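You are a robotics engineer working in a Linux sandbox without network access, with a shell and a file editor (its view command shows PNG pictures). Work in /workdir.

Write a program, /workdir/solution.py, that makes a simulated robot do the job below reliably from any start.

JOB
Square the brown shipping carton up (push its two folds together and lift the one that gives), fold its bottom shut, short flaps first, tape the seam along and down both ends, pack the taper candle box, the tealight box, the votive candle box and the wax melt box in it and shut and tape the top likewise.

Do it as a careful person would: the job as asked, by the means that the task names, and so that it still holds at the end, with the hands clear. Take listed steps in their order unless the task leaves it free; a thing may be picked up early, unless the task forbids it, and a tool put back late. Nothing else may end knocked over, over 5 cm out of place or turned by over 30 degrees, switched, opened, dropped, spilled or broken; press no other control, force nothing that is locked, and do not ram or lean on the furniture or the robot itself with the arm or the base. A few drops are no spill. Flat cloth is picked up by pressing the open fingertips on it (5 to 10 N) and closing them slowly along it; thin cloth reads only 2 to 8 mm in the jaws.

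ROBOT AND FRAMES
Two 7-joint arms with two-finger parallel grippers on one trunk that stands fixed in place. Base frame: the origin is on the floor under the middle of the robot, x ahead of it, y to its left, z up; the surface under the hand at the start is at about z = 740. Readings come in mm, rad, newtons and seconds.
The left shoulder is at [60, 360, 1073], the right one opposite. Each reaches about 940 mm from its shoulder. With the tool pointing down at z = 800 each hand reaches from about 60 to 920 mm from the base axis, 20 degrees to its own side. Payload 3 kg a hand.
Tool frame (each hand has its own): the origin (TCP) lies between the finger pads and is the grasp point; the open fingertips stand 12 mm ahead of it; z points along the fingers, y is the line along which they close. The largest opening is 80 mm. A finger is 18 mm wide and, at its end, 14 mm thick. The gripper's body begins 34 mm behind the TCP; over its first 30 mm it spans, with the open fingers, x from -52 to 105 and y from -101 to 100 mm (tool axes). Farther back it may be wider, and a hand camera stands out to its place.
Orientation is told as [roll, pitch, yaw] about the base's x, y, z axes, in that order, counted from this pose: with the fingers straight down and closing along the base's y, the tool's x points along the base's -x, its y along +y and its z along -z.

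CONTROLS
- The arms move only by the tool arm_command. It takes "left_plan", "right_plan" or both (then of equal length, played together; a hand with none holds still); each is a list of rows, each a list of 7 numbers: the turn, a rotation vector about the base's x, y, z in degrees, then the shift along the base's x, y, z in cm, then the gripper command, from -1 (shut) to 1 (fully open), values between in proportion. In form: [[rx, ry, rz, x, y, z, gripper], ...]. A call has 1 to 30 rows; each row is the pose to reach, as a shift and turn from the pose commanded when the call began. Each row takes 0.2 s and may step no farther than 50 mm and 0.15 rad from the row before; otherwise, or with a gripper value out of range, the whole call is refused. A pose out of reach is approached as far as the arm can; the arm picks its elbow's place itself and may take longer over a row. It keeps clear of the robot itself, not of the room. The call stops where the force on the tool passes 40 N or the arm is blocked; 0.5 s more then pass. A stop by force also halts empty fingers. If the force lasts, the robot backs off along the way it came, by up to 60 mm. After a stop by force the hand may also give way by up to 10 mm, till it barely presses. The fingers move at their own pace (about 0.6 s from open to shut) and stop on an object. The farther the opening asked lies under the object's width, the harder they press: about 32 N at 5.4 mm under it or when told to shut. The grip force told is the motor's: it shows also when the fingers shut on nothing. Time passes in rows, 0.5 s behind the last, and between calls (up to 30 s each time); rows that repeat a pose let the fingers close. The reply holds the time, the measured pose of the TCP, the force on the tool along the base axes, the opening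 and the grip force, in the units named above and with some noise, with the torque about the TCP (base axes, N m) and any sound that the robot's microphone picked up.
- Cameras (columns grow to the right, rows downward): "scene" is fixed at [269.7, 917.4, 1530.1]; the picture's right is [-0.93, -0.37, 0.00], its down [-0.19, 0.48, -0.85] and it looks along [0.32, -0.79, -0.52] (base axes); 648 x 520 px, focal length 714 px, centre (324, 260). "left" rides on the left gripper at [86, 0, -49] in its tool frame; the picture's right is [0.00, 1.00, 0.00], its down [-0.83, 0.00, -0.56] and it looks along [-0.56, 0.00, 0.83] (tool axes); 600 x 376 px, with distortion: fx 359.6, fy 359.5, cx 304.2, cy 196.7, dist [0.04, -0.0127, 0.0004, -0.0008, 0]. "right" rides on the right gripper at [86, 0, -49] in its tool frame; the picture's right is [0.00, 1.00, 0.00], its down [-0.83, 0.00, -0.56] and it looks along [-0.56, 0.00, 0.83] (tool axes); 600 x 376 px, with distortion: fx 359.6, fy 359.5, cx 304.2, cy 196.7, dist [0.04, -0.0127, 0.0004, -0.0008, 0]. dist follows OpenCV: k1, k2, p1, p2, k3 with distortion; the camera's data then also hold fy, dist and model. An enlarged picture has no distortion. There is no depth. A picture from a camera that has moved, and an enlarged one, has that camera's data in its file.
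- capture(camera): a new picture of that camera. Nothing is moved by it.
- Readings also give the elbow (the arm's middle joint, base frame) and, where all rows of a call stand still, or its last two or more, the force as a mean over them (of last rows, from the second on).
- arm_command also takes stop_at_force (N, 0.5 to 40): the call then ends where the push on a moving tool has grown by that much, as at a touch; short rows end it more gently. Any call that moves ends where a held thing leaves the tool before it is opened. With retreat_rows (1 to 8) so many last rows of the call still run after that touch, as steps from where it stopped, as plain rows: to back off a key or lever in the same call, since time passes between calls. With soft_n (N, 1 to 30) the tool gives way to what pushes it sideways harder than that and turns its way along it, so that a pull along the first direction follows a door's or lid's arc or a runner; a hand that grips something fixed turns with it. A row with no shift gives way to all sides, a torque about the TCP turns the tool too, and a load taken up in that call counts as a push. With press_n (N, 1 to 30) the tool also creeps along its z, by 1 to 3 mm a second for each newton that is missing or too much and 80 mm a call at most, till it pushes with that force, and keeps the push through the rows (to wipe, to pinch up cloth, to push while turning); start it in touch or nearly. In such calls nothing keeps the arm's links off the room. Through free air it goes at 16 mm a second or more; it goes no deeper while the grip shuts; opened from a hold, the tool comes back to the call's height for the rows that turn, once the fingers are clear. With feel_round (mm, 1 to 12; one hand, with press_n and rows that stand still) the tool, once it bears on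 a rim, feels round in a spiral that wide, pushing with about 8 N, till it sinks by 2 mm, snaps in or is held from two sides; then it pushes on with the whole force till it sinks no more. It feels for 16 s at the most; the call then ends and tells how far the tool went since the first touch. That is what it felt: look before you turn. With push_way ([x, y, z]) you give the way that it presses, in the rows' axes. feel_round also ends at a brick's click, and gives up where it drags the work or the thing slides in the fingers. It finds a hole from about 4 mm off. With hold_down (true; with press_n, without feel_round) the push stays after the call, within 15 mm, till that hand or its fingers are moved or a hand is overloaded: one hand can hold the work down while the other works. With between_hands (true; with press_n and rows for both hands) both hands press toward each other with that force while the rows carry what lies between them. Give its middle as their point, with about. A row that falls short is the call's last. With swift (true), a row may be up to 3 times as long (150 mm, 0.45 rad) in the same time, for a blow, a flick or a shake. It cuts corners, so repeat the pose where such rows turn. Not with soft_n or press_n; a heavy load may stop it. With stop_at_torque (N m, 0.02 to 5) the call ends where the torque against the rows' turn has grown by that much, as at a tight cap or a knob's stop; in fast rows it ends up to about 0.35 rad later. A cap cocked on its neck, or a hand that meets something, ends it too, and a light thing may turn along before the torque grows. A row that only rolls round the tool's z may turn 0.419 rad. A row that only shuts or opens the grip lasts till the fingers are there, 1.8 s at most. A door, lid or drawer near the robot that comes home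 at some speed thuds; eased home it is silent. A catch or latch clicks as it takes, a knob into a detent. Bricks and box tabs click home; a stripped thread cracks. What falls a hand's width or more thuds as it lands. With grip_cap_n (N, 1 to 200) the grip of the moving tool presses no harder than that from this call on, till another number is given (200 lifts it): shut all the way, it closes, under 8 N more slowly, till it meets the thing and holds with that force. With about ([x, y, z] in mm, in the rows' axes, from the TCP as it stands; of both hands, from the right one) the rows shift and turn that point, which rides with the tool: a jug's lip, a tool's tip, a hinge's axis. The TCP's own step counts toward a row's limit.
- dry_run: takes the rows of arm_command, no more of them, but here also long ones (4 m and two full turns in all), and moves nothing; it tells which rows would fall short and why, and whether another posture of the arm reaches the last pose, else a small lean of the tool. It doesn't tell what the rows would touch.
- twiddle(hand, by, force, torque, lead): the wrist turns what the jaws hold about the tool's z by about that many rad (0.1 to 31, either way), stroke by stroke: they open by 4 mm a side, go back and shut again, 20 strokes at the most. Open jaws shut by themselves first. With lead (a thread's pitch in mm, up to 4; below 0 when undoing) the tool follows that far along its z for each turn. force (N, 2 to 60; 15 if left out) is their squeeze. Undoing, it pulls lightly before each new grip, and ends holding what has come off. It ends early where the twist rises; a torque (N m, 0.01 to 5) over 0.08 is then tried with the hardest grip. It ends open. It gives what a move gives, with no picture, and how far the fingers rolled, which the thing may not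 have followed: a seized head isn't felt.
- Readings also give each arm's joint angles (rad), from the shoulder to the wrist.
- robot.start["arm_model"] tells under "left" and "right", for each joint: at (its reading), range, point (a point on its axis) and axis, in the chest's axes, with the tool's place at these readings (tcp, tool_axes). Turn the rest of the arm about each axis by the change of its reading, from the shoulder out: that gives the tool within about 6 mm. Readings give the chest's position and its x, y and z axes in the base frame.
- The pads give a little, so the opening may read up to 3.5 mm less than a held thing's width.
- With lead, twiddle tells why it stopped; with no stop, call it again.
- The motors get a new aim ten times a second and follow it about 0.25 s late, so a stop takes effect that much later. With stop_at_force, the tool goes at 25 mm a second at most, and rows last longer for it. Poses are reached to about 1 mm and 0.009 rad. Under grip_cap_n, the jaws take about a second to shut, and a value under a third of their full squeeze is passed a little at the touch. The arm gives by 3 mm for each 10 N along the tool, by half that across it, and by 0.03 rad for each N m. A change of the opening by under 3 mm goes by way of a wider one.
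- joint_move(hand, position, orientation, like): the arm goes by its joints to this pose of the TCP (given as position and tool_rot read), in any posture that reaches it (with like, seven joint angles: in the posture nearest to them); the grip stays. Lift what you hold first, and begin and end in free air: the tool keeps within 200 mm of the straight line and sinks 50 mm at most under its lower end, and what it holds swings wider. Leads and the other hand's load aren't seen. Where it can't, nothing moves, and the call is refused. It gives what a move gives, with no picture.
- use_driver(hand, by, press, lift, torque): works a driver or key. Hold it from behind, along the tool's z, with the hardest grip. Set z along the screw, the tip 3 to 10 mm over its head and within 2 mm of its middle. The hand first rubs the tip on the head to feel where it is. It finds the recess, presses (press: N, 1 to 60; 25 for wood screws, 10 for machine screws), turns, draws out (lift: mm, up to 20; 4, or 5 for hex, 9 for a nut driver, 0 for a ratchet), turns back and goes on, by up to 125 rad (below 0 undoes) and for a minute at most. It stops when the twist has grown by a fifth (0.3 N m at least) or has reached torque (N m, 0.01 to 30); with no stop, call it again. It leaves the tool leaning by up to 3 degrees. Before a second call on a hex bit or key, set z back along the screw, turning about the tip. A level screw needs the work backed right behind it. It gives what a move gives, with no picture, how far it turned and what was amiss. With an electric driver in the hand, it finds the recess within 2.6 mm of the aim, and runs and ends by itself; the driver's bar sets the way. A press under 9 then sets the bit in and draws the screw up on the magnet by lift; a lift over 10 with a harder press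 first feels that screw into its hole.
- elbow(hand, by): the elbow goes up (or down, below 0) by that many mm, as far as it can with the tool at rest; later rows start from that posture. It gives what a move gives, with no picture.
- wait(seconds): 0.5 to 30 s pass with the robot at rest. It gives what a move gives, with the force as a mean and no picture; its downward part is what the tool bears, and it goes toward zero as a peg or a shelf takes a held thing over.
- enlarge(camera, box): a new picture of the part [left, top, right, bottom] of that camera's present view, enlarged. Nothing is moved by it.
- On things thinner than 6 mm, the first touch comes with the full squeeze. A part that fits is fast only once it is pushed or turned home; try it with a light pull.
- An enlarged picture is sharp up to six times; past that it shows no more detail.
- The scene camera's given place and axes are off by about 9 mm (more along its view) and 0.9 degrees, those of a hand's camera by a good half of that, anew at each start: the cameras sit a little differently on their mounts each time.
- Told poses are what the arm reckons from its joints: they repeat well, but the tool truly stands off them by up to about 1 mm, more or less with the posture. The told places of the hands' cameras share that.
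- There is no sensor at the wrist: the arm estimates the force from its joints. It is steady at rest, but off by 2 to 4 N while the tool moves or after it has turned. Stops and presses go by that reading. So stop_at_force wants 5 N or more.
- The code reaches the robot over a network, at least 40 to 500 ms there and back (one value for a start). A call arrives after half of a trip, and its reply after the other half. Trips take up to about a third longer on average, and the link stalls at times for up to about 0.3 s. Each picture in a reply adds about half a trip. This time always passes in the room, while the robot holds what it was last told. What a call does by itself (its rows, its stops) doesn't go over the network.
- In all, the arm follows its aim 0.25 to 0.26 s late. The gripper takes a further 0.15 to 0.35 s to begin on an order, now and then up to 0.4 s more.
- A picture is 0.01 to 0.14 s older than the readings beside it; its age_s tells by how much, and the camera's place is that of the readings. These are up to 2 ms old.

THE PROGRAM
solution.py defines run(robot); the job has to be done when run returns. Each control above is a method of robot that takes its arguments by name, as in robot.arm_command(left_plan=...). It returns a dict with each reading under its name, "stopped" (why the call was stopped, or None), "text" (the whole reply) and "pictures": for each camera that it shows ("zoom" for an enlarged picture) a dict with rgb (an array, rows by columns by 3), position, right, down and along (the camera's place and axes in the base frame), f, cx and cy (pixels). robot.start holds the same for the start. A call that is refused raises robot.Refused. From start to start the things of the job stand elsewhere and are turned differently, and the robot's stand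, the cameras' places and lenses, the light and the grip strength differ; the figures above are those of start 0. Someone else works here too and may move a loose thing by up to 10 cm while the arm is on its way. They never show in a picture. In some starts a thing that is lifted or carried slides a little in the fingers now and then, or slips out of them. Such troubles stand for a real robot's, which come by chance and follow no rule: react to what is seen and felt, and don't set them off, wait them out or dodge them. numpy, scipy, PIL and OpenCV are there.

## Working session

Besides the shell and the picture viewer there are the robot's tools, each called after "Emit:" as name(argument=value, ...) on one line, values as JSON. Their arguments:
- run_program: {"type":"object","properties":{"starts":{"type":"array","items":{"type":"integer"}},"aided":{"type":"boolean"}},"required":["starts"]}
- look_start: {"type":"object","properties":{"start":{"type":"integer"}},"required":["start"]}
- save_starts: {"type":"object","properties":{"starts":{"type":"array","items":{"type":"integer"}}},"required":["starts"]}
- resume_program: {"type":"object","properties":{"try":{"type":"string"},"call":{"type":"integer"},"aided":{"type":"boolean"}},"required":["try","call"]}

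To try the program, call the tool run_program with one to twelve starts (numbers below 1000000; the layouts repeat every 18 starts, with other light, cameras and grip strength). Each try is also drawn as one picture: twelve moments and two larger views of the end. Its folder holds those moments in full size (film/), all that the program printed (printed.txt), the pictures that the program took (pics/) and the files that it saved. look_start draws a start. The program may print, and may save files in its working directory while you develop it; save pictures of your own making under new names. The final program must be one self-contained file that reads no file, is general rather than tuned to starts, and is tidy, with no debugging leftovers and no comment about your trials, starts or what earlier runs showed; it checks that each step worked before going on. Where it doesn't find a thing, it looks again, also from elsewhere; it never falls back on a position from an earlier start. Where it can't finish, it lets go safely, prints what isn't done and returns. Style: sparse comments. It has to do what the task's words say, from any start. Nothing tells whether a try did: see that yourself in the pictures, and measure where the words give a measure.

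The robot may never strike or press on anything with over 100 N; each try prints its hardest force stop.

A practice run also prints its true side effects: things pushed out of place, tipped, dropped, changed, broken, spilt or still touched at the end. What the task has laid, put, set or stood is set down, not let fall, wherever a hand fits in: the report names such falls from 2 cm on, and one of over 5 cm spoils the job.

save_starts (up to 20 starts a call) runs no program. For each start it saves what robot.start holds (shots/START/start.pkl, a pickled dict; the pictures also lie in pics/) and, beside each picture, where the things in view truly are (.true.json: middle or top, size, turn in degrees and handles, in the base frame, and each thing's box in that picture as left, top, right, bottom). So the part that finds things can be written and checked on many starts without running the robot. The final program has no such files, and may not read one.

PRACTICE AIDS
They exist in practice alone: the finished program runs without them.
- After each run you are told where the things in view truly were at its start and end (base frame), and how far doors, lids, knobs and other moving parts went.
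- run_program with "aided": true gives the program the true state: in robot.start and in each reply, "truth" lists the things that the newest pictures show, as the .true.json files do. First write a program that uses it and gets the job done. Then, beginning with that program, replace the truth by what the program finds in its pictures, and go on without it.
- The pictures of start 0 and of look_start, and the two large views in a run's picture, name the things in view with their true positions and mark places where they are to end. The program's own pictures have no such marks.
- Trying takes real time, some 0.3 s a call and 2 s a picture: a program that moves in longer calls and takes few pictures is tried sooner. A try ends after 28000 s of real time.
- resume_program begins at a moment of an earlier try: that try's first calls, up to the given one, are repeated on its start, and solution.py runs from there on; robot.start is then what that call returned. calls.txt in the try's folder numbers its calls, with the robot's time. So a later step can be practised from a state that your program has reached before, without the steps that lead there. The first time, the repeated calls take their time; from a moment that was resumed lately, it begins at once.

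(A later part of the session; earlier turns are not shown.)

```bash
cd /workdir && wc -l src/*.py && cat src/a_base.py src/b_arms.py
```

```text
  176 src/a_base.py
  195 src/b_arms.py
  216 src/c_eyes.py
  271 src/c_fit.py
  598 src/d_job.py
   79 src/t_truth.py
   79 src/z_dev.py
 1614 total
"""Squares a flat carton, folds and tapes its bottom, packs four boxes, folds and tapes its top."""
import contextlib
import functools
import heapq
import itertools

import cv2
import numpy as np
from scipy.ndimage import map_coordinates
from scipy.spatial.transform import Rotation

L, R = 'left', 'right'
X, Y, Z = np.eye(3)
DOWN = np.diag([-1., 1., -1.])
SHOULDER = {L: np.array([60., 360., 1073.]), R: np.array([60., -360., 1073.])}
SIDE = {L: 1, R: -1}
TABLE = 740.

# Carton, mm: spans between the middles of the boards, wall heights, flap length, board thickness.
LONG, SHORT, LONG_HIGH, SHORT_HIGH, FLAP, BOARD = 243.5, 173.5, 101., 93., 86., 3.5
# Height of the upper long flaps' hinges with the carton on its shut bottom, and on its open top flaps.
UPRIGHT, UPENDED = 102.7, 187.
BOXES = {'taper candle box': (170, 48, 26), 'tealight box': (122, 42, 35),
         'votive candle box': (96, 50, 42), 'wax melt box': (84, 52, 28)}

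# Tape gun lying on its side, from the middle of its roll: x toward the nose, y toward the blade, z up.
GUN = 'tape gun'
GUN_GRIP = np.array([-74.5, -26.5, 0.])
GUN_ROLLER = np.array([104.5, -59.5, 0.])
GUN_MIDDLE = 29.
GUN_SAG = 27.5
COLOURS = {**dict(zip(BOXES, ('red', 'blue', 'green', 'yellow'))), GUN: 'red'}


class Failed(Exception):
    """A step could not be done."""


def vec(*values):
    return np.array(values, float)


def unit(v):
    return np.asarray(v, float) / np.linalg.norm(v)


def sin(degrees):
    return np.sin(np.radians(degrees))


def cos(degrees):
    return np.cos(np.radians(degrees))


def wrap(degrees, period=360.):
    return (degrees + period / 2) % period - period / 2


def ramp(x, low, high):
    return float(np.clip((x - low) / (high - low), 0, 1))


def rot(axis, degrees):
    return cv2.Rodrigues(unit(axis) * np.radians(degrees))[0]


def heading(degrees):
    return vec(cos(degrees), sin(degrees), 0)


def azimuth(v):
    return np.degrees(np.arctan2(v[1], v[0]))


def at_height(p, z):
    return vec(p[0], p[1], z)


def frame(z, x):
    z = unit(z)
    x = unit(x - z * (x @ z))
    return np.column_stack([x, np.cross(z, x), z])


GUN_TOOL = frame(vec(sin(GUN_SAG), 0, -cos(GUN_SAG)), X)


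def leaning(toward, degrees, camera):
    """Fingers down, the wrist leaning toward one side, the camera on another."""
    return frame(-Z * cos(degrees) - toward * sin(degrees), camera)


def tip_at(point, Q, x=0., y=0.):
    """The pose that puts the spot (x, y) of the fingertips' plane on a point."""
    return point - Q @ vec(x, y, 12), Q


def turn_between(Qa, Qb):
    return Rotation.from_matrix(Qb @ Qa.T).as_rotvec()


def blend(a, b, t):
    return a[0] + (b[0] - a[0]) * t, Rotation.from_rotvec(turn_between(a[1], b[1]) * t).as_matrix() @ a[1]


def shifted(pose, by):
    return pose[0] + by, pose[1]


def steps(points, sizes):
    """Points along a polyline of parameters, no farther apart than sizes; without the first."""
    points = np.array(points, float)
    out = []
        count = max(1, int(np.ceil(np.max(np.abs(b - a) / sizes))))
        out += list(np.linspace(a, b, count + 1)[1:])
    return out


def rectangle(centre, yaw, x_range, y_range):
    e, n = heading(yaw)[:2], heading(yaw + 90)[:2]
    return np.array([centre[:2] + e * x_range[i] + n * y_range[j] for i, j in ((0, 0), (1, 0), (1, 1), (0, 1))])


def footprint(place, size):
    return rectangle(place, place[2], *[(-side / 2, side / 2) for side in size[:2]])


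def gap(a, b):
    """Clearance of two rectangles along their sides' normals; negative where they overlap."""
    axes = np.array([unit(r[i] - r[0]) for r in (a, b) for i in (1, 3)]).T
    pa, pb = a @ axes, b @ axes
    return np.maximum(pa.min(0) - pb.max(0), pb.min(0) - pa.max(0)).max()


def least_gap(shape, others):
    return min([gap(shape, other) for other in others], default=1e3)


def wrist(h, pose):
    p, Q = pose
    return p - 207 * Q[:, 2] + 88 * Q @ unit(at_height(Q.T @ (SHOULDER[h] - p), 0))


def stretch(h, pose):
    """How far the wrist would be beyond the arm's easy reach."""
    return np.linalg.norm(wrist(h, pose) - SHOULDER[h]) - 706


def forearm(h, pose):
    """The middles of balls of 55 mm radius that cover the forearm's lower half with the elbow up."""
    back = SHOULDER[h] - wrist(h, pose)
    span, left = np.linalg.norm(back), unit(np.cross(back, Z))
    rise = np.degrees(np.arccos(min(1, (span ** 2 + 393 ** 2 - 327 ** 2) / (2 * span * 393))))
    return np.array([wrist(h, pose) + rot(left, rise) @ back * up / span + left * SIDE[h] * aside
                     for up in (0, 50, 100, 150) for aside in (0, 40, 80)])


def shortest_way(free, good, pace=10.):
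    """Shifts over the table that lead through free ones to the nearest good one; empty if there is no way."""
    queue, seen = [(0., [(0., 0., 0.)])], set()
    while queue:
        length, way = heapq.heappop(queue)
        if way[-1] not in seen and free(vec(*way[-1])):
            if good(vec(*way[-1])):
                return list(np.array(way))
            for step in itertools.product((-pace, 0, pace), (-pace, 0, pace), [0]):
                heapq.heappush(queue, (length + np.linalg.norm(step), way + [tuple(vec(*step) + way[-1])]))
        seen.add(way[-1])
    return []


def clearance(points, centre, yaw, size):
    """Distances of points from a block that stands on the table."""
    local = np.abs((points - at_height(centre, TABLE + size[2] / 2)) @ rot(Z, yaw)) - np.array(size) / 2
    return np.linalg.norm(np.maximum(local, 0), axis=-1) + np.minimum(local.max(-1), 0)


class Arms:
    """Absolute poses on top of the robot's relative rows."""

    POSTURE = {L: [0.3, 0, 0.1, 2.2, 0, 0.93, 0.4], R: [-0.3, 0, -0.1, 2.2, 0, 0.93, -0.4]}
    PARK = {L: vec(480, 450, 1100), R: vec(530, -290, 1100)}

    def __init__(self, robot):
        self.robot = robot
        self.last = robot.start
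        self.aim = {h: self.pose(h) for h in (L, R)}
        self.opening = {h: 0. if self.squeeze(h) > 5 else self.width(h) for h in (L, R)}
        self.wall = -np.inf

    def pose(self, h):
        turn = Rotation.from_euler('xyz', self.last[h + '_tool_rot']).as_matrix()
        return np.array(self.last[h + '_position'], float), turn @ DOWN

    def force(self, h):
        return np.array(self.last[h + '_force'], float)

    def width(self, h):
        return self.last[h + '_grip_width']

    def squeeze(self, h):
        return self.last[h + '_gripper_force']

    def note(self, reply):
        if 'left_position' in reply:
            self.last = reply
        return reply

    def wait(self, seconds=0.5):
        self.note(self.robot.wait(seconds=seconds))

    def play(self, rows, **options):
        """Runs equally long lists of poses; False if the arms were stopped or fell short."""
        for first in range(0, len(next(iter(rows.values()))), 30):
            part = {h: poses[first:first + 30] for h, poses in rows.items()}
            plans = {h + '_plan': [np.r_[np.degrees(turn_between(self.aim[h][1], Q)), (p - self.aim[h][0]) / 10,
                                         np.clip(self.opening[h] / 40 - 1, -1, 1)].tolist() for p, Q in poses]
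                     for h, poses in part.items()}
            reply = self.note(self.robot.arm_command(**plans, **options))
            arrived = not reply['stopped']
            for h, poses in part.items():
                self.aim[h] = poses[-1]
                p, Q = self.pose(h)
                slack = 3 + 0.35 * np.linalg.norm(self.force(h))
                if (reply['stopped'] or np.linalg.norm(p - poses[-1][0]) > slack
                        or np.linalg.norm(turn_between(Q, poses[-1][1])) > 0.01 * slack):
                    self.aim[h] = p, Q
                    arrived = arrived and 'out of reach' not in reply['text']
            if not arrived:
                return False
            if any(self.aim[h] is not poses[-1] for h, poses in part.items()):
                return self.move({h: poses[first + len(part[h]) - 1:] for h, poses in rows.items()}, **options) \
                    if len(next(iter(rows.values()))) > 1 else True
        return True

    def move(self, paths, step=40., spin=7., **options):
        """Goes through a pose or a list of poses for each hand, at most step mm and spin degrees a row."""
        paths = {h: path if isinstance(path, list) else [path] for h, path in paths.items()}
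        rows = {h: [] for h in paths}
        here = dict(self.aim)
        for i in range(max(map(len, paths.values()))):
            goal = {h: path[min(i, len(path) - 1)] for h, path in paths.items()}
            count = int(np.ceil(max(max(np.linalg.norm(goal[h][0] - here[h][0]) / step, 1e-6,
                                        np.degrees(np.linalg.norm(turn_between(here[h][1], goal[h][1]))) / spin)
                                    for h in paths)))
            for h in paths:
                rows[h] += [blend(here[h], goal[h], (j + 1) / count) for j in range(count)]
            here = goal
        return self.play(rows, **options)

    def go(self, paths, step=40., spin=7., **options):
        if not self.move(paths, step, spin, **options):
            raise Failed('an arm was stopped or could not reach')

    def shift(self, shifts, step=40.):
        self.go({h: shifted(self.aim[h], by) for h, by in shifts.items()}, step)

    def jaws(self, openings):
        self.opening.update(openings)
        self.play({h: [self.aim[h]] * 2 for h in openings})

    @staticmethod
    def yaw(h, pose, last_joint=-45.):
        """The turn of a tool about the vertical, in the count that suits this angle of the last joint."""
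        x, y, z, w = Rotation.from_matrix(pose[1] @ DOWN).as_quat()
        middle = azimuth(pose[0] - SHOULDER[h]) + last_joint * SIDE[h]
        return middle + wrap(2 * np.degrees(np.arctan2(z, w)) - middle)

    def wrist_room(self, h, pose):
        """Roughly how many degrees the last joint has left."""
        return 164 - abs(self.yaw(h, pose) - azimuth(pose[0] - SHOULDER[h]) + 45 * SIDE[h])

    def drawn_in(self, h, pose):
        """The pose shifted until it is within reach and the wrist is well off the wall."""
        p, Q = shifted(pose, 1.1 * max(0, stretch(h, pose)) * unit(at_height(SHOULDER[h] - pose[0], 0)))
        return p + Y * max(0, self.wall + 125 - min(p[1], p[1] - 250 * Q[1, 2])), Q

    def travel(self, goals, height, step=45., spin=8.):
        """Up to a height, across, turning the way that the wrist can, and down to the goals."""
        paths = {}
        for h, goal in goals.items():
            a, b = [(at_height(p, max(p[2], height)), Q) for p, Q in (self.aim[h], goal)]
            paths[h] = a, b, self.yaw(h, b) - self.yaw(h, a, np.degrees(self.last[h + '_joint angles'][6]))
        count = int(max(max(np.linalg.norm(b[0] - a[0]) / step, abs(turn) / spin) for a, b, turn in paths.values()) * 1.1) + 1
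        for h, (a, b, turn) in paths.items():
            unturned = b[0], rot(Z, -turn) @ b[1]
            across = [(t, blend(a, unturned, t)) for t in np.linspace(0, 1, count + 1)]
            paths[h] = [(p, rot(Z, turn * t) @ Q) for t, (p, Q) in across] + [goals[h]]
        if L in paths:
            paths[L][:-1] = self.detour(paths[L][:-1], paths[R][:-1] if R in paths else [self.aim[R]])
        for h, path in paths.items():
            path[:-1] = [self.drawn_in(h, pose) for pose in path[:-1]]
        if any(self.aim[h][0][2] < height - 1 for h in paths):
            self.go({h: path[0] for h, path in paths.items()}, step, spin)
        folded = R in paths and min(np.linalg.norm((p - SHOULDER[R])[:2]) for p, _ in paths[R]) < 495
        size = 4 if folded else 20
        for first in range(1, count + 2, size):
            self.raise_elbows(*paths)
            if not self.move({h: path[first:first + size] for h, path in paths.items()}, step, spin):
                if self.last['stopped']:
                    raise Failed('an arm was stopped on its way')
                for h, path in paths.items():
                    self.by_joints(h, path[-2])
                return self.go(goals, step, spin)

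    @staticmethod
    def detour(left, right):
        """Bends the left hand's way outward where it would come near the right hand."""
        points, others = np.array([p for p, _ in left]), np.array([p for p, _ in right])
        for bulge in range(0, 330, 30):
            bent = points + np.outer(sin(np.linspace(0, 180, len(left))), Y * bulge)
            apart = np.linalg.norm((bent - others)[:, :2], axis=1)
            if apart.min() >= min(320, apart[0], apart[-1]) and apart[len(left) // 3:-len(left) // 3].min(initial=320) >= 320:
                break
        return [(p, Q) for p, (_, Q) in zip(bent, left)]

    def raise_elbows(self, *hands):
        """Keeps the elbows from swinging out into the room."""
        for h in hands:
            p, Q = self.aim[h]
            sideways = unit(np.cross(Z, p - 250 * Q[:, 2] - SHOULDER[h]))
            elbow = self.last[h + '_elbow'] - SHOULDER[h]
            if abs(elbow @ sideways) > (20 if h == R and elbow[1] < -45 else 110):
                self.note(self.robot.elbow(hand=h, by=200))

    def by_joints(self, h, pose):
        """Goes to a pose in an easy posture."""
        self.note(self.robot.joint_move(hand=h, position=pose[0].tolist(), like=self.POSTURE[h],
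                                        orientation=Rotation.from_matrix(pose[1] @ DOWN).as_euler('xyz').tolist()))
        self.aim[h] = self.pose(h)

    def park(self, *hands):
        self.travel({h: (self.PARK[h], DOWN) for h in hands}, 1080)
        self.relax(*hands)

    def relax(self, *hands):
        for h in hands:
            angles = self.last[h + '_joint angles']
            if abs(angles[4]) > 0.35 or abs(angles[2]) > 1:
                self.by_joints(h, self.aim[h])

    def withdraw(self):
        """Lifts low hands straight up, one at a time."""
        for h in sorted((L, R), key=lambda h: -self.pose(h)[0][2]):
            p, Q = self.aim[h]
            if p[2] < 1020:
                self.move({h: (at_height(p, 1020), Q)}, 20)

    def grip(self, h, least, most, what):
        self.jaws({h: 0})
        if not least < self.width(h) < most:
            raise Failed(f'{what} was not gripped')

    def at_rest(self):
        self.wait()
        return {h: self.force(h) for h in (L, R)}

    def press(self, ways, newtons, limit, what=None, rest=None):
        """Creeps along each hand's way until the hands push with that force, and tells how far that was."""
        rest = rest or self.at_rest()
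        gone = 0.
        while True:
            push = np.mean([(rest[h] - self.force(h)) @ way for h, way in ways.items()])
            if push >= newtons - 0.5 or (gone >= limit and not what):
                return gone
            if gone >= limit:
                raise Failed(f'{what} could not be felt')
            step = np.clip((newtons - push) / 3.3, 0.8, 3)
            self.go({h: [shifted(self.aim[h], way * step)] * 3 for h, way in ways.items()})
            gone += step
```

```bash
cd /workdir && sed -n 1,420p src/d_job.py
```

```text
class Job:
    """Each step looks first, does what is still missing and raises Failed if that did not work."""

    # Box: place along the seam, turn of the hand from the seam, grips off the box's middle, the box it lies on.
    PACKING = {'taper candle box': (30, 47, [0], None), 'tealight box': (30, 47, [0, -22, 22], 'taper candle box'),
               'votive candle box': (-33, 133, [32], None), 'wax melt box': (-33, 133, [28], 'votive candle box')}

    def __init__(self, robot):
        self.arms = Arms(robot)
        self.eyes = Eyes(robot, self.arms)
        self.gun_home = self.gun_hold = self.gun_as_taken = None
        self.box_in_hand, self.lifted = None, set()

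    def plan(self):
        part = functools.partial
        return [('finding the things', self.eyes.survey),
                ('bringing the boxes within reach', self.gather),
                ('squaring the carton', self.square),
                ('standing it bottom up', self.stand_up),
                ('folding and taping the bottom', part(self.shut, UPENDED)),
                ('turning it over', self.turn_over),
                *[(f'packing the {name}', part(self.pack, name)) for name in BOXES],
                ('folding and taping the top', part(self.shut, UPRIGHT)),
                ('taking the hands away', part(self.arms.park, L, R))]

    def let_go(self):
        """Puts down what is held and takes the hands out of the work."""
        arms = self.arms
        for h in (R, L):
            if (self.gun_hold if h == L else self.box_in_hand) is None and arms.opening[h] < 10:
                arms.jaws({h: arms.width(h) + 15})
        arms.withdraw()
        if self.box_in_hand:
            self.put_back()
        if self.gun_hold:
            arms.park(R)
            self.return_gun()
        arms.park(L, R)

    # Where things go

    def outlines(self, but=None):
        shapes = []
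        for name, place in self.eyes.places.items():
            if name == GUN:
                shapes += [rectangle(place, place[2], (-57, 120), (-73, 56)), rectangle(place, place[2], (-192, -57), (-45, -12))]
            elif name != but:
                shapes.append(footprint(place, self.eyes.sizes[name]))
        return shapes

    def turning_spot(self):
        """Where the lying carton can be turned round."""
        rims = np.concatenate([np.linspace(r, np.roll(r, 1, 0), 12).reshape(-1, 2) for r in self.outlines()])

        def cost(p):
            room = np.linalg.norm(rims - p[:2], axis=1).min()
            return 10 * max(0, 200 - room) + 3 * max(0, 225 - room) + abs(p[0] - 520) + 0.5 * abs(p[1] - 110)
        return min((vec(x, y, TABLE) for x in self.eyes.edge + np.arange(85, 290, 10) for y in range(-60, 300, 10)), key=cost)

    def working_spot(self):
        """Where and how the carton stands so that both arms can work on it and the boxes can be picked up."""
        others = self.outlines()
        hands = [rectangle(place, place[2], (-55, 55), (-105, 105)) for name, place in self.eyes.places.items() if name != GUN]

        def seam(p):
            return azimuth(p - SHOULDER[L]) + 58 - 4 * ramp(p[0], 500, 540)

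        def cost(p):
            outline = rectangle(p, seam(p), (-125, 125), (-90, 90))
            reach = np.linalg.norm((p - SHOULDER[L])[:2])
            holder = p + heading(seam(p)) * 90 + Z * 220, leaning(heading(seam(p) - 45), 30, X)
            return (10 * max(0, 45 - least_gap(outline, others)) + 3 * max(0, 15 - least_gap(outline, hands))
                    + abs(reach - 545) + 0.3 * abs(p[1] - 40) + 3 * max(0, stretch(R, holder)))
        spot = min((vec(x, y, TABLE) for x in self.eyes.edge + np.arange(100, 300, 10) for y in range(-40, 260, 10)), key=cost)
        return spot, seam(spot)

    # Squaring

    def square(self):
        arms = self.arms
        centre, u, skew, _ = self.eyes.see_carton()
        if skew > 55:
            return
        w = np.cross(Z, u)
        stopper, lifter = (L, R) if u[1] < 0 else (R, L)
        others = self.outlines()

        def room(offset):
            fingers = ((288, 325), (offset - 12, offset + 12)), ((-170, -120), (offset - 42, offset + 42))
            return min(10, *[least_gap(rectangle(centre, azimuth(u), *f), others) for f in fingers]) - abs(offset) / 20
        centre = centre + w * max(range(-20, 21, 5), key=room)
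        floor = {L: 0., R: 0.}

        def stop(s, z, tilt):
            return tip_at(centre + u * s + Z * (z + floor[stopper]), leaning(-u, tilt, -u), x=9)

        def hook(s, z, tilt):
            Q = leaning(u, tilt, -w * np.sign(w[0]))
            return tip_at(centre + u * s + Z * (z + floor[lifter]), Q, y=40 * np.sign(Q[:, 1] @ u))

        def folds(a, closer):
            """The hands at the two folds with the carton open by a degrees."""
            give = max(0, 21 - 69 * cos(a) / sin(a))
            return {stopper: stop(-139 + closer - give, 0.8, 5 + 22 * ramp(a, 25, 60)),
                    lifter: hook(122 - closer + 170 * cos(a) + 3 * ramp(a, 40, 90), 3.9 + 170 * sin(a), 6 - 5 * ramp(a, 60, 90))}

        start = max(2, skew)
        arms.opening.update({stopper: 40, lifter: 80})
        beside = {stopper: stop(-150, 2.5, 0), lifter: hook(300, 4, 6) if start < 6 else folds(start, -8)[lifter]}
        arms.travel({h: shifted(pose, Z * 50) for h, pose in beside.items()}, TABLE + 220)
        self.eyes.confirm(L, R)
        arms.go(beside, 15)
        for h in (L, R) if start < 6 else (stopper,):
            gone = arms.press({h: -Z}, 5, 9, 'the table')
            floor[h] = 4 - gone
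            arms.shift({h: Z * gone})
        arms.go(folds(start, -7), 5)
        rest = arms.at_rest()
        arms.go(folds(start, 0), 2)
        closer = arms.press({stopper: u, lifter: -u}, 7 if start < 6 else 3, 7, 'the folds', rest)
        for first, last in itertools.pairwise([start] + [a for a in (12, 20, 28, 90) if a > start]):
            poses = [folds(a, closer) for a in steps([first, last], 2)]
            arms.go({h: [pose[h] for pose in poses] for h in (L, R)})
            if last < 30 and not 1.5 < (arms.force(lifter) - rest[lifter]) @ u < 25:
                raise Failed('the fold did not give')
        arms.press({lifter: -Z}, 14, 10, 'the raised fold', rest)
        arms.go({stopper: [stop(-190, 5, 27), stop(-215, 70, 20), stop(-330, 130, 20), stop(-350, 260, 10)]}, 25)

        # Card springs back, so the creases are bent well past square.
        top = arms.aim[lifter]
        for arc in ([(90, 0), (105, 0), (131, 2)], [(131, 2), (90, 2), (75, 5), (62, 13)]):
            arms.go({lifter: [shifted(top, 170 * (u * cos(a) + Z * (sin(a) - 1)) + Z * up) for a, up in steps(arc, (2.5, 9))]})
            arms.wait(6)
        arms.shift({lifter: Z * 60 + u * 5}, 15)
        self.eyes.carton[3] = 68
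        if self.eyes.see_carton()[2] < 55:
            raise Failed('the carton did not stay open')

    def turn_lying(self):
        """Turns the open carton between both hands until its bottom faces the left arm."""
        arms = self.arms
        for attempt in range(3):
            centre, u, skew, _ = self.eyes.see_carton()
            turn = wrap(180 - azimuth(u))
            spot = self.turning_spot()
            if abs(turn) < 15 and np.linalg.norm(spot - centre) < 60:
                return
            top = centre + u * 170 * cos(skew) + Z * (170 * sin(skew) - 3)
            left = np.sign((rot(Z, turn / 2) @ u)[1])
            out = {L: u * left, R: -u * left}
            beside = {h: (top + out[h] * (158 if out[h] @ u < 0 else 151), frame(-Z, out[h])) for h in out}
            arms.opening.update({L: 80, R: 80})
            arms.travel({h: shifted(beside[h], Z * 60) for h in out}, TABLE + 260)
            self.eyes.confirm(L, R)
            arms.go(beside, 20)
            rest = arms.at_rest()
            arms.shift({h: -15 * out[h] for h in out}, 5)
            arms.press({h: -out[h] for h in out}, 4, 14, 'the carton', rest)
            held = dict(arms.aim)
            ways = [(centre + (spot - centre) * ramp(t, 0, 0.35), rot(Z, turn * ramp(t, 0.15, 1))) for t in np.linspace(0, 1, 40)]
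            self.eyes.carton[:3] = *spot[:2], 180
            arms.go({h: [(p + T @ (held[h][0] - centre), T @ held[h][1]) for p, T in ways] for h in out}, 15)
            arms.shift({h: rot(Z, turn) @ out[h] * 20 for h in out}, 8)
        raise Failed('the carton could not be turned')

    def stand_up(self):
        """Takes the carton by an upper flap and stands it bottom up on the working spot."""
        arms = self.arms
        if self.eyes.posture(UPENDED, None) == UPENDED:
            return
        self.turn_lying()
        centre, u, skew, _ = self.eyes.see_carton()
        w = np.cross(Z, u)
        grip, Q = centre + u * (170 * cos(skew) - 30) + Z * (170 * sin(skew) + 5) - w * 118, frame(w, u)
        arms.opening[L] = 40
        arms.park(R)
        arms.travel({L: (grip - w * 70, Q)}, TABLE + 260)
        self.eyes.confirm(L)
        arms.go({L: (grip, Q)}, 5, stop_at_force=12)
        arms.grip(L, 0.6, 9, 'the flap')
        pivot = centre + w * 136.5
        arms.go({L: [(pivot + rot(-u, 90 * t) @ (grip - pivot) - w * 200 * t + Z * 12 * ramp(t, 0, 0.3), rot(-u, 90 * t) @ Q)
                     for t in np.linspace(0, 1, 30)]})
        spot, seam = self.working_spot()
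        p, Q = arms.aim[L]
        turn = rot(Z, wrap(seam + 5 - azimuth(-u)))
        self.eyes.expect(UPENDED, spot, seam + 5)
        arms.go({L: (at_height(spot + turn @ w * 84, p[2]), turn @ Q)}, 12, 3)
        arms.shift({L: -Z * 12}, 3)
        arms.jaws({L: 30})
        arms.shift({L: Z * 50}, 15)
        self.eyes.see_carton()

    # Folding

    def shut(self, rim):
        for _ in range(9):
            right, far, left, near = self.eyes.see_carton()[3]
            if min(left, right) > 64 and self.taped(rim):
                return
            if max(left, right) < 15 and min(far, near) < 50:
                self.fold_short_flaps(rim)
            elif max(far, near) < 50:
                raise Failed('a long flap is in before the short ones')
            elif left < 33:
                self.fold_long_flap(L, rim)
            elif right < 33:
                self.fold_long_flap(R, rim)
            else:
                self.tape(rim)
        raise Failed('the flaps did not stay shut')

    def fold_short_flaps(self, rim):
        """Both hands bend the short flaps in at once, so that their pushes cancel and square the carton."""
        arms = self.arms
        centre, s, skew, _ = self.eyes.see_carton()
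        normal = rot(Z, skew - 90) @ s
        deepest = {L: 120, R: 120} if rim == UPENDED else {L: 108, R: 102}

        def pose(h, bend, reach):
            side = SIDE[h]
            bend = min(bend, deepest[h])
            inward = -side * unit(normal + (s - normal) * ramp(bend, 0, 80))
            Q = frame(-Z, side * rot(Z, 70) @ s)
            point = (centre + side * s * LONG / 2 + Z * (rim - 4.5) + reach * (Z * cos(bend) + inward * sin(bend))
                     + 2 * (Z * sin(bend) - inward * cos(bend)))
            return tip_at(point, Q, y=54 * np.sign(Q[:, 1] @ inward))

        arms.opening.update({L: 80, R: 80})
        arms.travel({h: pose(h, -14, 130) for h in (L, R)}, TABLE + rim + 150)
        self.eyes.confirm(L, R)
        arms.go({h: pose(h, -24, 64) for h in (L, R)}, 15)
        arc = steps([(-24, 64), (0, 60), (90, 59), (105, 60), (120, 64), (90, 59), (60, 66), (30, 120)], (5, 8))
        arms.go({h: [pose(h, *a) for a in arc] for h in (L, R)})

    def fold_long_flap(self, h, rim):
        """A fingertip takes the flap down by its edge. The other hand keeps the short flaps down till it covers them."""
        arms = self.arms
        centre, s, _, bends = self.eyes.see_carton()
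        k = np.cross(Z, s)
        start, edge, inward = bends[2 if h == L else 0] - 1, FLAP - 3, -SIDE[h] * k

        def holder(along, up, roll):
            Q = rot(-k, roll) @ leaning(-k, 28, k)
            return tip_at(centre + s * along + k * 4 + Z * (rim + up), Q, x=-9, y=-54 * np.sign(Q[:, 1] @ s))

        def folder(bend, reach):
            point = (centre - inward * SHORT / 2 + s * (132 if h == L else 0) + Z * rim
                     + reach * (Z * cos(bend) + inward * sin(bend)) + 2 * (Z * sin(bend) - inward * cos(bend)))
            return tip_at(point, leaning(-inward, 20, -inward))

        def fold(*arc):
            arms.go({h: [folder(*a) for a in steps(arc, (3, 4))]})

        first = h == L and start < 25
        arms.opening.update({L: 80, R: 80})
        arms.travel({h: folder(start, 125), **({R: holder(-72, 120, 15)} if first else {})}, TABLE + rim + 150)
        self.eyes.confirm(L, R)
        if first:
            arms.go({R: holder(-72, 55, 15)}, 15)
            way = (-72, 55, 15), (-66, 22, 15), (-47, 20, 15), (-48, 0, 13), (-54, -6.5, 0)
            arms.go({R: [holder(*a) for a in steps(way, (4, 4, 2))]})
        fold((start, 100), (start, edge), (48, edge))
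        if first:
            arms.go({R: [shifted(arms.aim[R], Z * 36 - k * 8), shifted(arms.aim[R], Z * 105 - k * 35)]}, 12)
            arms.shift({R: Z * 20 - k * 120})
        fold((48, edge), (89, edge), (89, edge), (89, edge), (70, edge + 1), (55, edge + 5), (45, 115))

    # Taping

    def gun_pose(self, hub, turn):
        p, Q = self.gun_hold or (GUN_GRIP, GUN_TOOL)
        return hub + turn @ p, turn @ Q

    def gun_lying(self, place, up=0.):
        return self.gun_pose(at_height(place, TABLE + GUN_MIDDLE + up), rot(Z, place[2]))

    def gun_upright(self, roller, s, lean, pry=0.):
        """The gun nose down, leaning toward s; pry turns the hand further, to press the roller on a wall."""
        k = np.cross(Z, s)
        turn = rot(k, lean) @ np.column_stack([-Z, -s, k])
        p, Q = self.gun_pose(roller - turn @ GUN_ROLLER, turn)
        return p, rot(k, pry) @ Q

    def gun_swing(self, s):
        """The gun's way from over its place to upright beside the carton."""
        return [self.arms.drawn_in(L, self.gun_lying(self.gun_home, 290))] + [(vec(560, 360, 1220), self.gun_upright(Z, s, lean)[1]) for lean in (50, 0)]

    def check_gun(self):
        """Measures how far the gun has slid and swung in the fingers."""
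        x, y, _, z, pitch, _ = self.eyes.held_gun() - self.gun_as_taken
        hub = rot(Y, -pitch) @ (vec(x, y, z) - GUN_GRIP)
        grip = vec(-np.sqrt(hub[0] ** 2 + hub[1] ** 2 - GUN_GRIP[1] ** 2), GUN_GRIP[1], -hub[2])
        self.gun_hold = grip, rot(Y, -pitch) @ GUN_TOOL
        return np.linalg.norm(grip - GUN_GRIP) + abs(pitch)

    def take_gun(self):
        arms = self.arms
        self.gun_home = self.eyes.find(GUN, L, 1040)
        arms.opening[L] = 40
        arms.travel({L: self.gun_lying(self.gun_home, 70)}, 1000)
        self.eyes.confirm(L, name=GUN)
        arms.go({L: self.gun_lying(self.gun_home)}, 10)
        arms.grip(L, 16, 28, 'the tape gun')
        self.gun_as_taken = self.eyes.held_gun()
        if np.abs(self.gun_as_taken).max() > 7:
            raise Failed('the tape gun sits badly in the hand')
        self.gun_hold = GUN_GRIP, GUN_TOOL
        arms.shift({L: Z * 30}, 6)
        self.check_gun()

    def return_gun(self):
        arms = self.arms
        if arms.width(L) > 10:
            if arms.aim[L][1][2, 2] > -0.6:
                arms.go({L: self.gun_swing(heading(25))[1::-1]}, 35, 6)
            arms.go({L: self.gun_lying(self.gun_home, 40)}, 35, 6)
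            self.check_gun()
            arms.go({L: self.gun_lying(self.gun_home, 1)}, 5)
        self.gun_hold = None
        arms.jaws({L: 40})
        arms.shift({L: Z * 70 - heading(self.gun_home[2]) * 15}, 12)

    def tape(self, rim):
        """One strip: up the near wall, along the seam, down the far wall, while the right hand holds the flaps."""
        arms = self.arms
        centre, s, _, bends = self.eyes.see_carton()
        k = np.cross(Z, s)
        gap_middle = FLAP * (sin(bends[0]) - sin(bends[2])) / 2
        here = -160, 90, 0, 0

        def holder(along, across, up, side, tilt):
            toward = rot(Z, side) @ s
            return tip_at(centre + s * along + k * across + Z * (rim + up), leaning(toward, tilt, toward), x=9)

        def roller(along, up, lean, pry):
            return self.gun_upright(centre + s * along - k * 2 + Z * (rim + up), s, lean, pry)

        def roll(*way, pace=4):
            nonlocal here
            arms.go({L: [roller(*a) for a in steps([here, *way], (pace, pace, 3, 3))]})
            here = way[-1]

        arms.park(R)
        self.take_gun()
        arms.go({L: self.gun_swing(s) + [roller(*here)]}, 35, 6)
        if self.check_gun() > 16:
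            raise Failed('the tape gun slid in the hand')
        arms.opening[R] = 80
        roll((-165, 20, 0, 0), pace=15)
        arms.travel({R: holder(80, gap_middle, 110, -8, 10)}, TABLE + rim + 120)
        self.eyes.confirm(R)
        roll((-160, -44, 0, 0), pace=15)
        arms.go({R: holder(80, gap_middle, 32, -8, 10)}, 5, stop_at_force=20)
        arms.opening[R] = 56
        way = (80, gap_middle, 32, -8, 10), (80, 0, 5, -60, 30), (80, 0, -6, -60, 30)
        arms.go({R: [holder(*a) for a in steps(way, 3)]})

        self.check_gun()
        roll((-136, -47, 0, 0), (-133, -47, 0, -11), (-133, -8, 0, -11), (-138, -8, 0, 0), pace=2.5)
        roll((-138, 10, 0, 0), (-124, 26, 0, 0), (-112, 24, 0, 0))
        self.check_gun()
        roll((-112, 10, 0, 0), (-90, 10, 0, 0), pace=3)
        arms.go({R: [holder(80, -10, 20, -60, 30), holder(90, -150, 35, -60, 30), holder(-20, -220, 40, -90, 25)]})
        roll((112, 9, 40, 0), pace=3)
        arms.go({R: holder(-55, -50, 20, -90, 25)})
        arms.go({R: holder(-55, -50, -5.5, -90, 25)}, 5)
        self.check_gun()
        roll((122, 12, 48, 0), (136, 5, 50, 0), (139, -10, 50, 0))
        roll((133, -10, 50, 13), (133, -47, 50, 13), (138, -47, 50, 0), pace=2.5)
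        roll((160, -45, 45, 0), (185, 60, 30, 0), pace=8)
        arms.shift({R: Z * 40}, 10)
        arms.park(R)
        self.return_gun()

    def taped(self, rim):
        """Looks whether tape lies along the whole seam and down both end walls."""
        centre, s, _, _ = self.eyes.see_carton()
        k = np.cross(Z, s)
        cover = [self.eyes.tape_cover(self.eyes.views, centre + Z * (rim + 2) + np.outer(np.arange(-110, 111, 5), s), k)]
        self.arms.park(R)
        for side, turn in ((-1, -30), (1, -140)):
            end = centre + side * s * (LONG + BOARD) / 2 + Z * rim
            views = self.eyes.look_at({L: (end - Z * 30, azimuth(s) + turn, 40, 230)}, TABLE + rim + 100)
            cover.append(self.eyes.tape_cover(views, end - np.outer(np.arange(10, 42, 3), Z), k))
        return min(part.mean() for part in cover) > 0.85

    # Turning over

    def turn_over(self):
        """Takes the carton between both hands by its long walls and rolls it onto its taped bottom."""
        arms = self.arms
        if self.eyes.posture(UPRIGHT, UPENDED) == UPRIGHT:
            return
        centre, s, _, _ = self.eyes.see_carton()
        k = np.cross(Z, s)

        def pose(h, out, up, roll, tilt):
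            side = SIDE[h] * k
            Q = rot(k, roll) @ rot(s, SIDE[h] * tilt) @ frame(-side, -Z)
            return tip_at(centre + side * (out + 9 * abs(sin(tilt))) + Z * up, Q)

        def both(*way, sizes=(10, 10, 6, 3)):
            arms.go({h: [pose(h, *a) for a in steps(way, sizes)] for h in (L, R)})

        wall = (SHORT + BOARD) / 2
        arms.opening.update({L: 80, R: 80})
        arms.travel({h: pose(h, wall + 40, 290, 0, 60) for h in (L, R)}, 1030)
        self.eyes.confirm(L, R)
        both((wall + 40, 290, 0, 60), (wall + 25, 200, 0, 28), (wall + 20, 118, 0, 28), sizes=(20, 20, 6, 5))
        rest = arms.at_rest()
        both((wall + 20, 118, 0, 28), (wall, 118, 0, 28), sizes=5)
        out = wall - arms.press({L: -k, R: k}, 10, 12, 'the carton', rest)
        self.eyes.expect(UPRIGHT, centre, azimuth(s))
        both((out, 118, 0, 28), (out, 240, 0, 0), (out, 240, 180, 0), (out, 120, 180, -20), (out, 84, 180, -20))
        arms.press({L: -Z, R: -Z}, 3, 24)
        arms.shift({L: k * 25, R: -k * 25}, 5)
        both((wall + 25, 80, 180, -20), (wall + 70, 200, 180, -35), (wall + 90, 260, 180, -50), sizes=(20, 20, 6, 5))
```

```bash
cd /workdir && sed -n 420,600p src/d_job.py
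```

```text
        both((wall + 25, 80, 180, -20), (wall + 70, 200, 180, -35), (wall + 90, 260, 180, -50), sizes=(20, 20, 6, 5))
        arms.go({h: (centre + SIDE[h] * k * 210 + Z * 340, rot(Z, SIDE[h] * 50) @ DOWN) for h in (L, R)})
        self.eyes.see_carton()

    # Packing

    def box_grip(self, name, place, flip, offset):
        lie = place[2] + flip
        return (at_height(place, TABLE + self.eyes.sizes[name][2] - 9) - heading(lie) * offset,
                rot(Z, lie) @ self.packing_tilt(name))

    def packed_top(self, name):
        under = self.PACKING[name][3]
        return (self.packed_top(under) if under else 2 * BOARD) + self.eyes.sizes[name][2]

    def packing_tilt(self, name):
        """For a low box the hand leans a little, or its wrist would meet a flap."""
        return rot(Y, 7 if self.packed_top(name) < 40 else 0) @ DOWN

    def blocks(self, but, ahead=False):
        """What is in the way of a hand now, or will be once the carton stands."""
        eyes = self.eyes
        blocks = [(place, place[2], (240, 150, 58) if name == GUN else eyes.sizes[name])
                  for name, place in eyes.places.items() if name != but]
        if eyes.rim:
            return blocks + [(eyes.carton, eyes.carton[2], (255, 185, 193))]
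        if ahead:
            return blocks + [(*self.working_spot(), (275, 215, 196))]
        return blocks + [(eyes.carton[:3] + heading(eyes.carton[2]) * 85, eyes.carton[2], (415, 275, 14))]

    def hand_fits(self, pose, opening, blocks):
        """Whether the right hand is in reach and clear of the table, the wall and the blocks."""
        if stretch(R, pose) > 6 or self.arms.wrist_room(R, pose) < 15:
            return False
        fingers = [(x, opening / 2 + y, z) for x in (-9, 9) for y, z in ((0, 12), (14, 12), (21, -8), (27, -28))]
        body = [(x, y, z) for x in (-24, 24) for y in (60, 104) for z in (-30, -95)]
        rest = [(-56, 20, -41), (109, 20, -35), (-60, 30, -200), (60, 30, -200), (0, 65, -200)]
        half = np.array(fingers + body + rest)
        points, arm = pose[0] + np.r_[half, half * (1, -1, 1)] @ pose[1].T, forearm(R, pose)
        return 3 <= min(points[:, 2].min() - TABLE + 2, points[:, 1].min() - self.arms.wall,
                        *[min(clearance(points, *b).min(), clearance(arm, *b).min() - 55) for b in blocks])

    def packing_grips(self, name, place, blocks):
        """The grips that fit, the best first."""
        grips = [grip for offset in self.PACKING[name][2]
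                 for grip in sorted((self.box_grip(name, place, flip, offset) for flip in (0, 180)),
                                    key=lambda grip: -self.arms.wrist_room(R, grip))]
        return [grip for grip in grips if self.hand_fits(grip, self.eyes.sizes[name][1] + 18, blocks)]

    def slide_way(self, name, touch):
        """Shifts by which fingertips in that pose can slide a box to a place that it can be packed from."""
        eyes = self.eyes
        place, size, now, later = eyes.places[name], eyes.sizes[name], self.blocks(name), self.blocks(name, ahead=True)
        things = self.outlines(name)
        others = things + [footprint(at_height(*now[-1][:2]), now[-1][2]), rectangle(Y * self.arms.wall, 0, (0, 2000), (-99, 0))]
        needed = [] if eyes.rim else [rectangle(eyes.carton, eyes.carton[2], (-240, 360), (-45, 45)),
                                      rectangle(vec(eyes.edge, 110), 0, (-99, 320), (-230, 230))]
        least = min(8, least_gap(footprint(place, size), others) - 2)

        def free(by):
            return (place[0] + by[0] > min(place[0], eyes.edge + 60) - 1 and least_gap(footprint(place + by, size), others) > least
                    and self.hand_fits(shifted(touch, by), 10, now))

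        def good(by):
            shape = footprint(place + by, size)
            return (least_gap(shape, things) > 20 and least_gap(shape, needed) > 0
                    and all(self.packing_grips(name, place + by + 6 * heading(a), later) for a in range(0, 360, 90)))
        return shortest_way(free, good)

    def slide_plan(self, name):
        place, size = self.eyes.places[name], self.eyes.sizes[name]
        back = unit(at_height(SHOULDER[R] - place, 0))
        turns = [(frame(-Z, np.cross(back, Z)), 0)] + [(leaning(back, tilt, -back), -9 * bool(tilt)) for tilt in (0, 20, 30, 40)]
        for (Q, corner), off in itertools.product(turns, (0, -0.2, 0.2, -0.33, 0.33)):
            touch = tip_at(at_height(place, TABLE + size[2]) + heading(place[2]) * off * size[0], Q, x=corner)
            way = self.slide_way(name, touch)
            if way:
                return touch, way
        return None, []

    def slide(self, name):
        """Presses the fingertips on a box that can't be packed from where it lies, and draws it away."""
        arms = self.arms
        touch, way = self.slide_plan(name)
        if not way:
            raise Failed(f'the {name} is out of reach')
        arms.opening[R] = 10
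        arms.travel({R: shifted(touch, Z * 50)}, TABLE + 230)
        self.eyes.confirm(R, name=name)
        arms.go({R: shifted(touch, Z * 2)}, 8)
        sunk = arms.press({R: -Z}, 11, 14, f'the {name}') - 2
        self.eyes.places[name] += way[-1]
        arms.go({R: [shifted(touch, by - Z * sunk) for by in way]}, 8)
        arms.shift({R: Z * 50}, 15)

    def within_reach(self, name):
        """Finds a box, moves it if need be, and gives the grip for packing it."""
        for _ in range(4):
            place = self.eyes.find(name, R, TABLE + 240)
            grips = self.packing_grips(name, place, self.blocks(name, ahead=True))
            if grips:
                return grips[0]
            self.slide(name)
        raise Failed(f'the {name} could not be brought within reach')

    def gather(self):
        """While the carton is flat, moves the boxes that the arm could not get at later."""
        places = self.eyes.places
        for name in sorted(places.keys() & BOXES, key=lambda name: np.linalg.norm((places[name] - SHOULDER[R])[:2])):
            if not self.packing_grips(name, places[name], self.blocks(name, ahead=True)) and self.slide_plan(name)[1]:
                self.arms.park(L)
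                self.within_reach(name)

    def check_box(self):
        if self.arms.width(R) < 15:
            self.box_in_hand = None
            raise Failed('the box slipped out')

    def set_down(self, pose):
        """Lowers the box until it bears, and lets go."""
        arms = self.arms
        self.check_box()
        arms.move({R: shifted(pose, -Z * 4)}, 5, stop_at_force=7)
        self.check_box()
        if arms.pose(R)[0][2] > pose[0][2] + 17:
            raise Failed('the box met something on its way down')
        arms.jaws({R: arms.width(R) + 10})
        self.box_in_hand = None

    def put_back(self):
        self.check_box()
        self.arms.travel({R: shifted(self.box_in_hand, Z * 60)}, TABLE + 260)
        self.set_down(self.box_in_hand)
        self.arms.shift({R: Z * 60})

    def pack(self, name):
        arms, eyes = self.arms, self.eyes
        along, yaw, _, _ = self.PACKING[name]
        centre, s, _, _ = eyes.see_carton()
        arms.travel({L: eyes.viewpoint(L, centre + Z * 130, -85, 55, 540)}, 1080)
        if name in self.lifted and eyes.in_carton(name):
            return
        grip = self.within_reach(name)
        width = eyes.sizes[name][1]
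        arms.opening[R] = width + 18
        arms.travel({R: shifted(grip, Z * 60)}, TABLE + 230)
        eyes.confirm(R, name=name)
        arms.go({R: grip}, 5, stop_at_force=12)
        arms.grip(R, width - 6, width + 6, f'the {name}')
        self.box_in_hand = grip
        self.lifted.add(name)
        arms.shift({R: Z * 15}, 5)
        Q = rot(Z, azimuth(s) + yaw) @ self.packing_tilt(name)
        goal = at_height(centre + s * along + Q[:, 2] * 50, TABLE + max(32, self.packed_top(name) - 9))
        arms.travel({R: (at_height(goal, TABLE + 245), Q)}, TABLE + 260)
        eyes.confirm(L)
        self.set_down((goal, Q))
        arms.shift({R: Z * 200}, 20)
        if not eyes.in_carton(name):
            raise Failed(f'the {name} is not in the carton')


def run(robot):
    job = Job(robot)
    plan = job.plan()
    for done, (_, step) in enumerate(plan):
        for attempt in range(4):
            try:
                step()
                break
            except (Failed, robot.Refused) as trouble:
                print(f'{plan[done][0].capitalize()}: {trouble}.')
                for _ in range(2):
                    with contextlib.suppress(Failed, robot.Refused):
                        job.let_go()
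                        break
        else:
            print('Not done: ' + '; '.join(what for what, _ in plan[done:]) + '.')
            return
```

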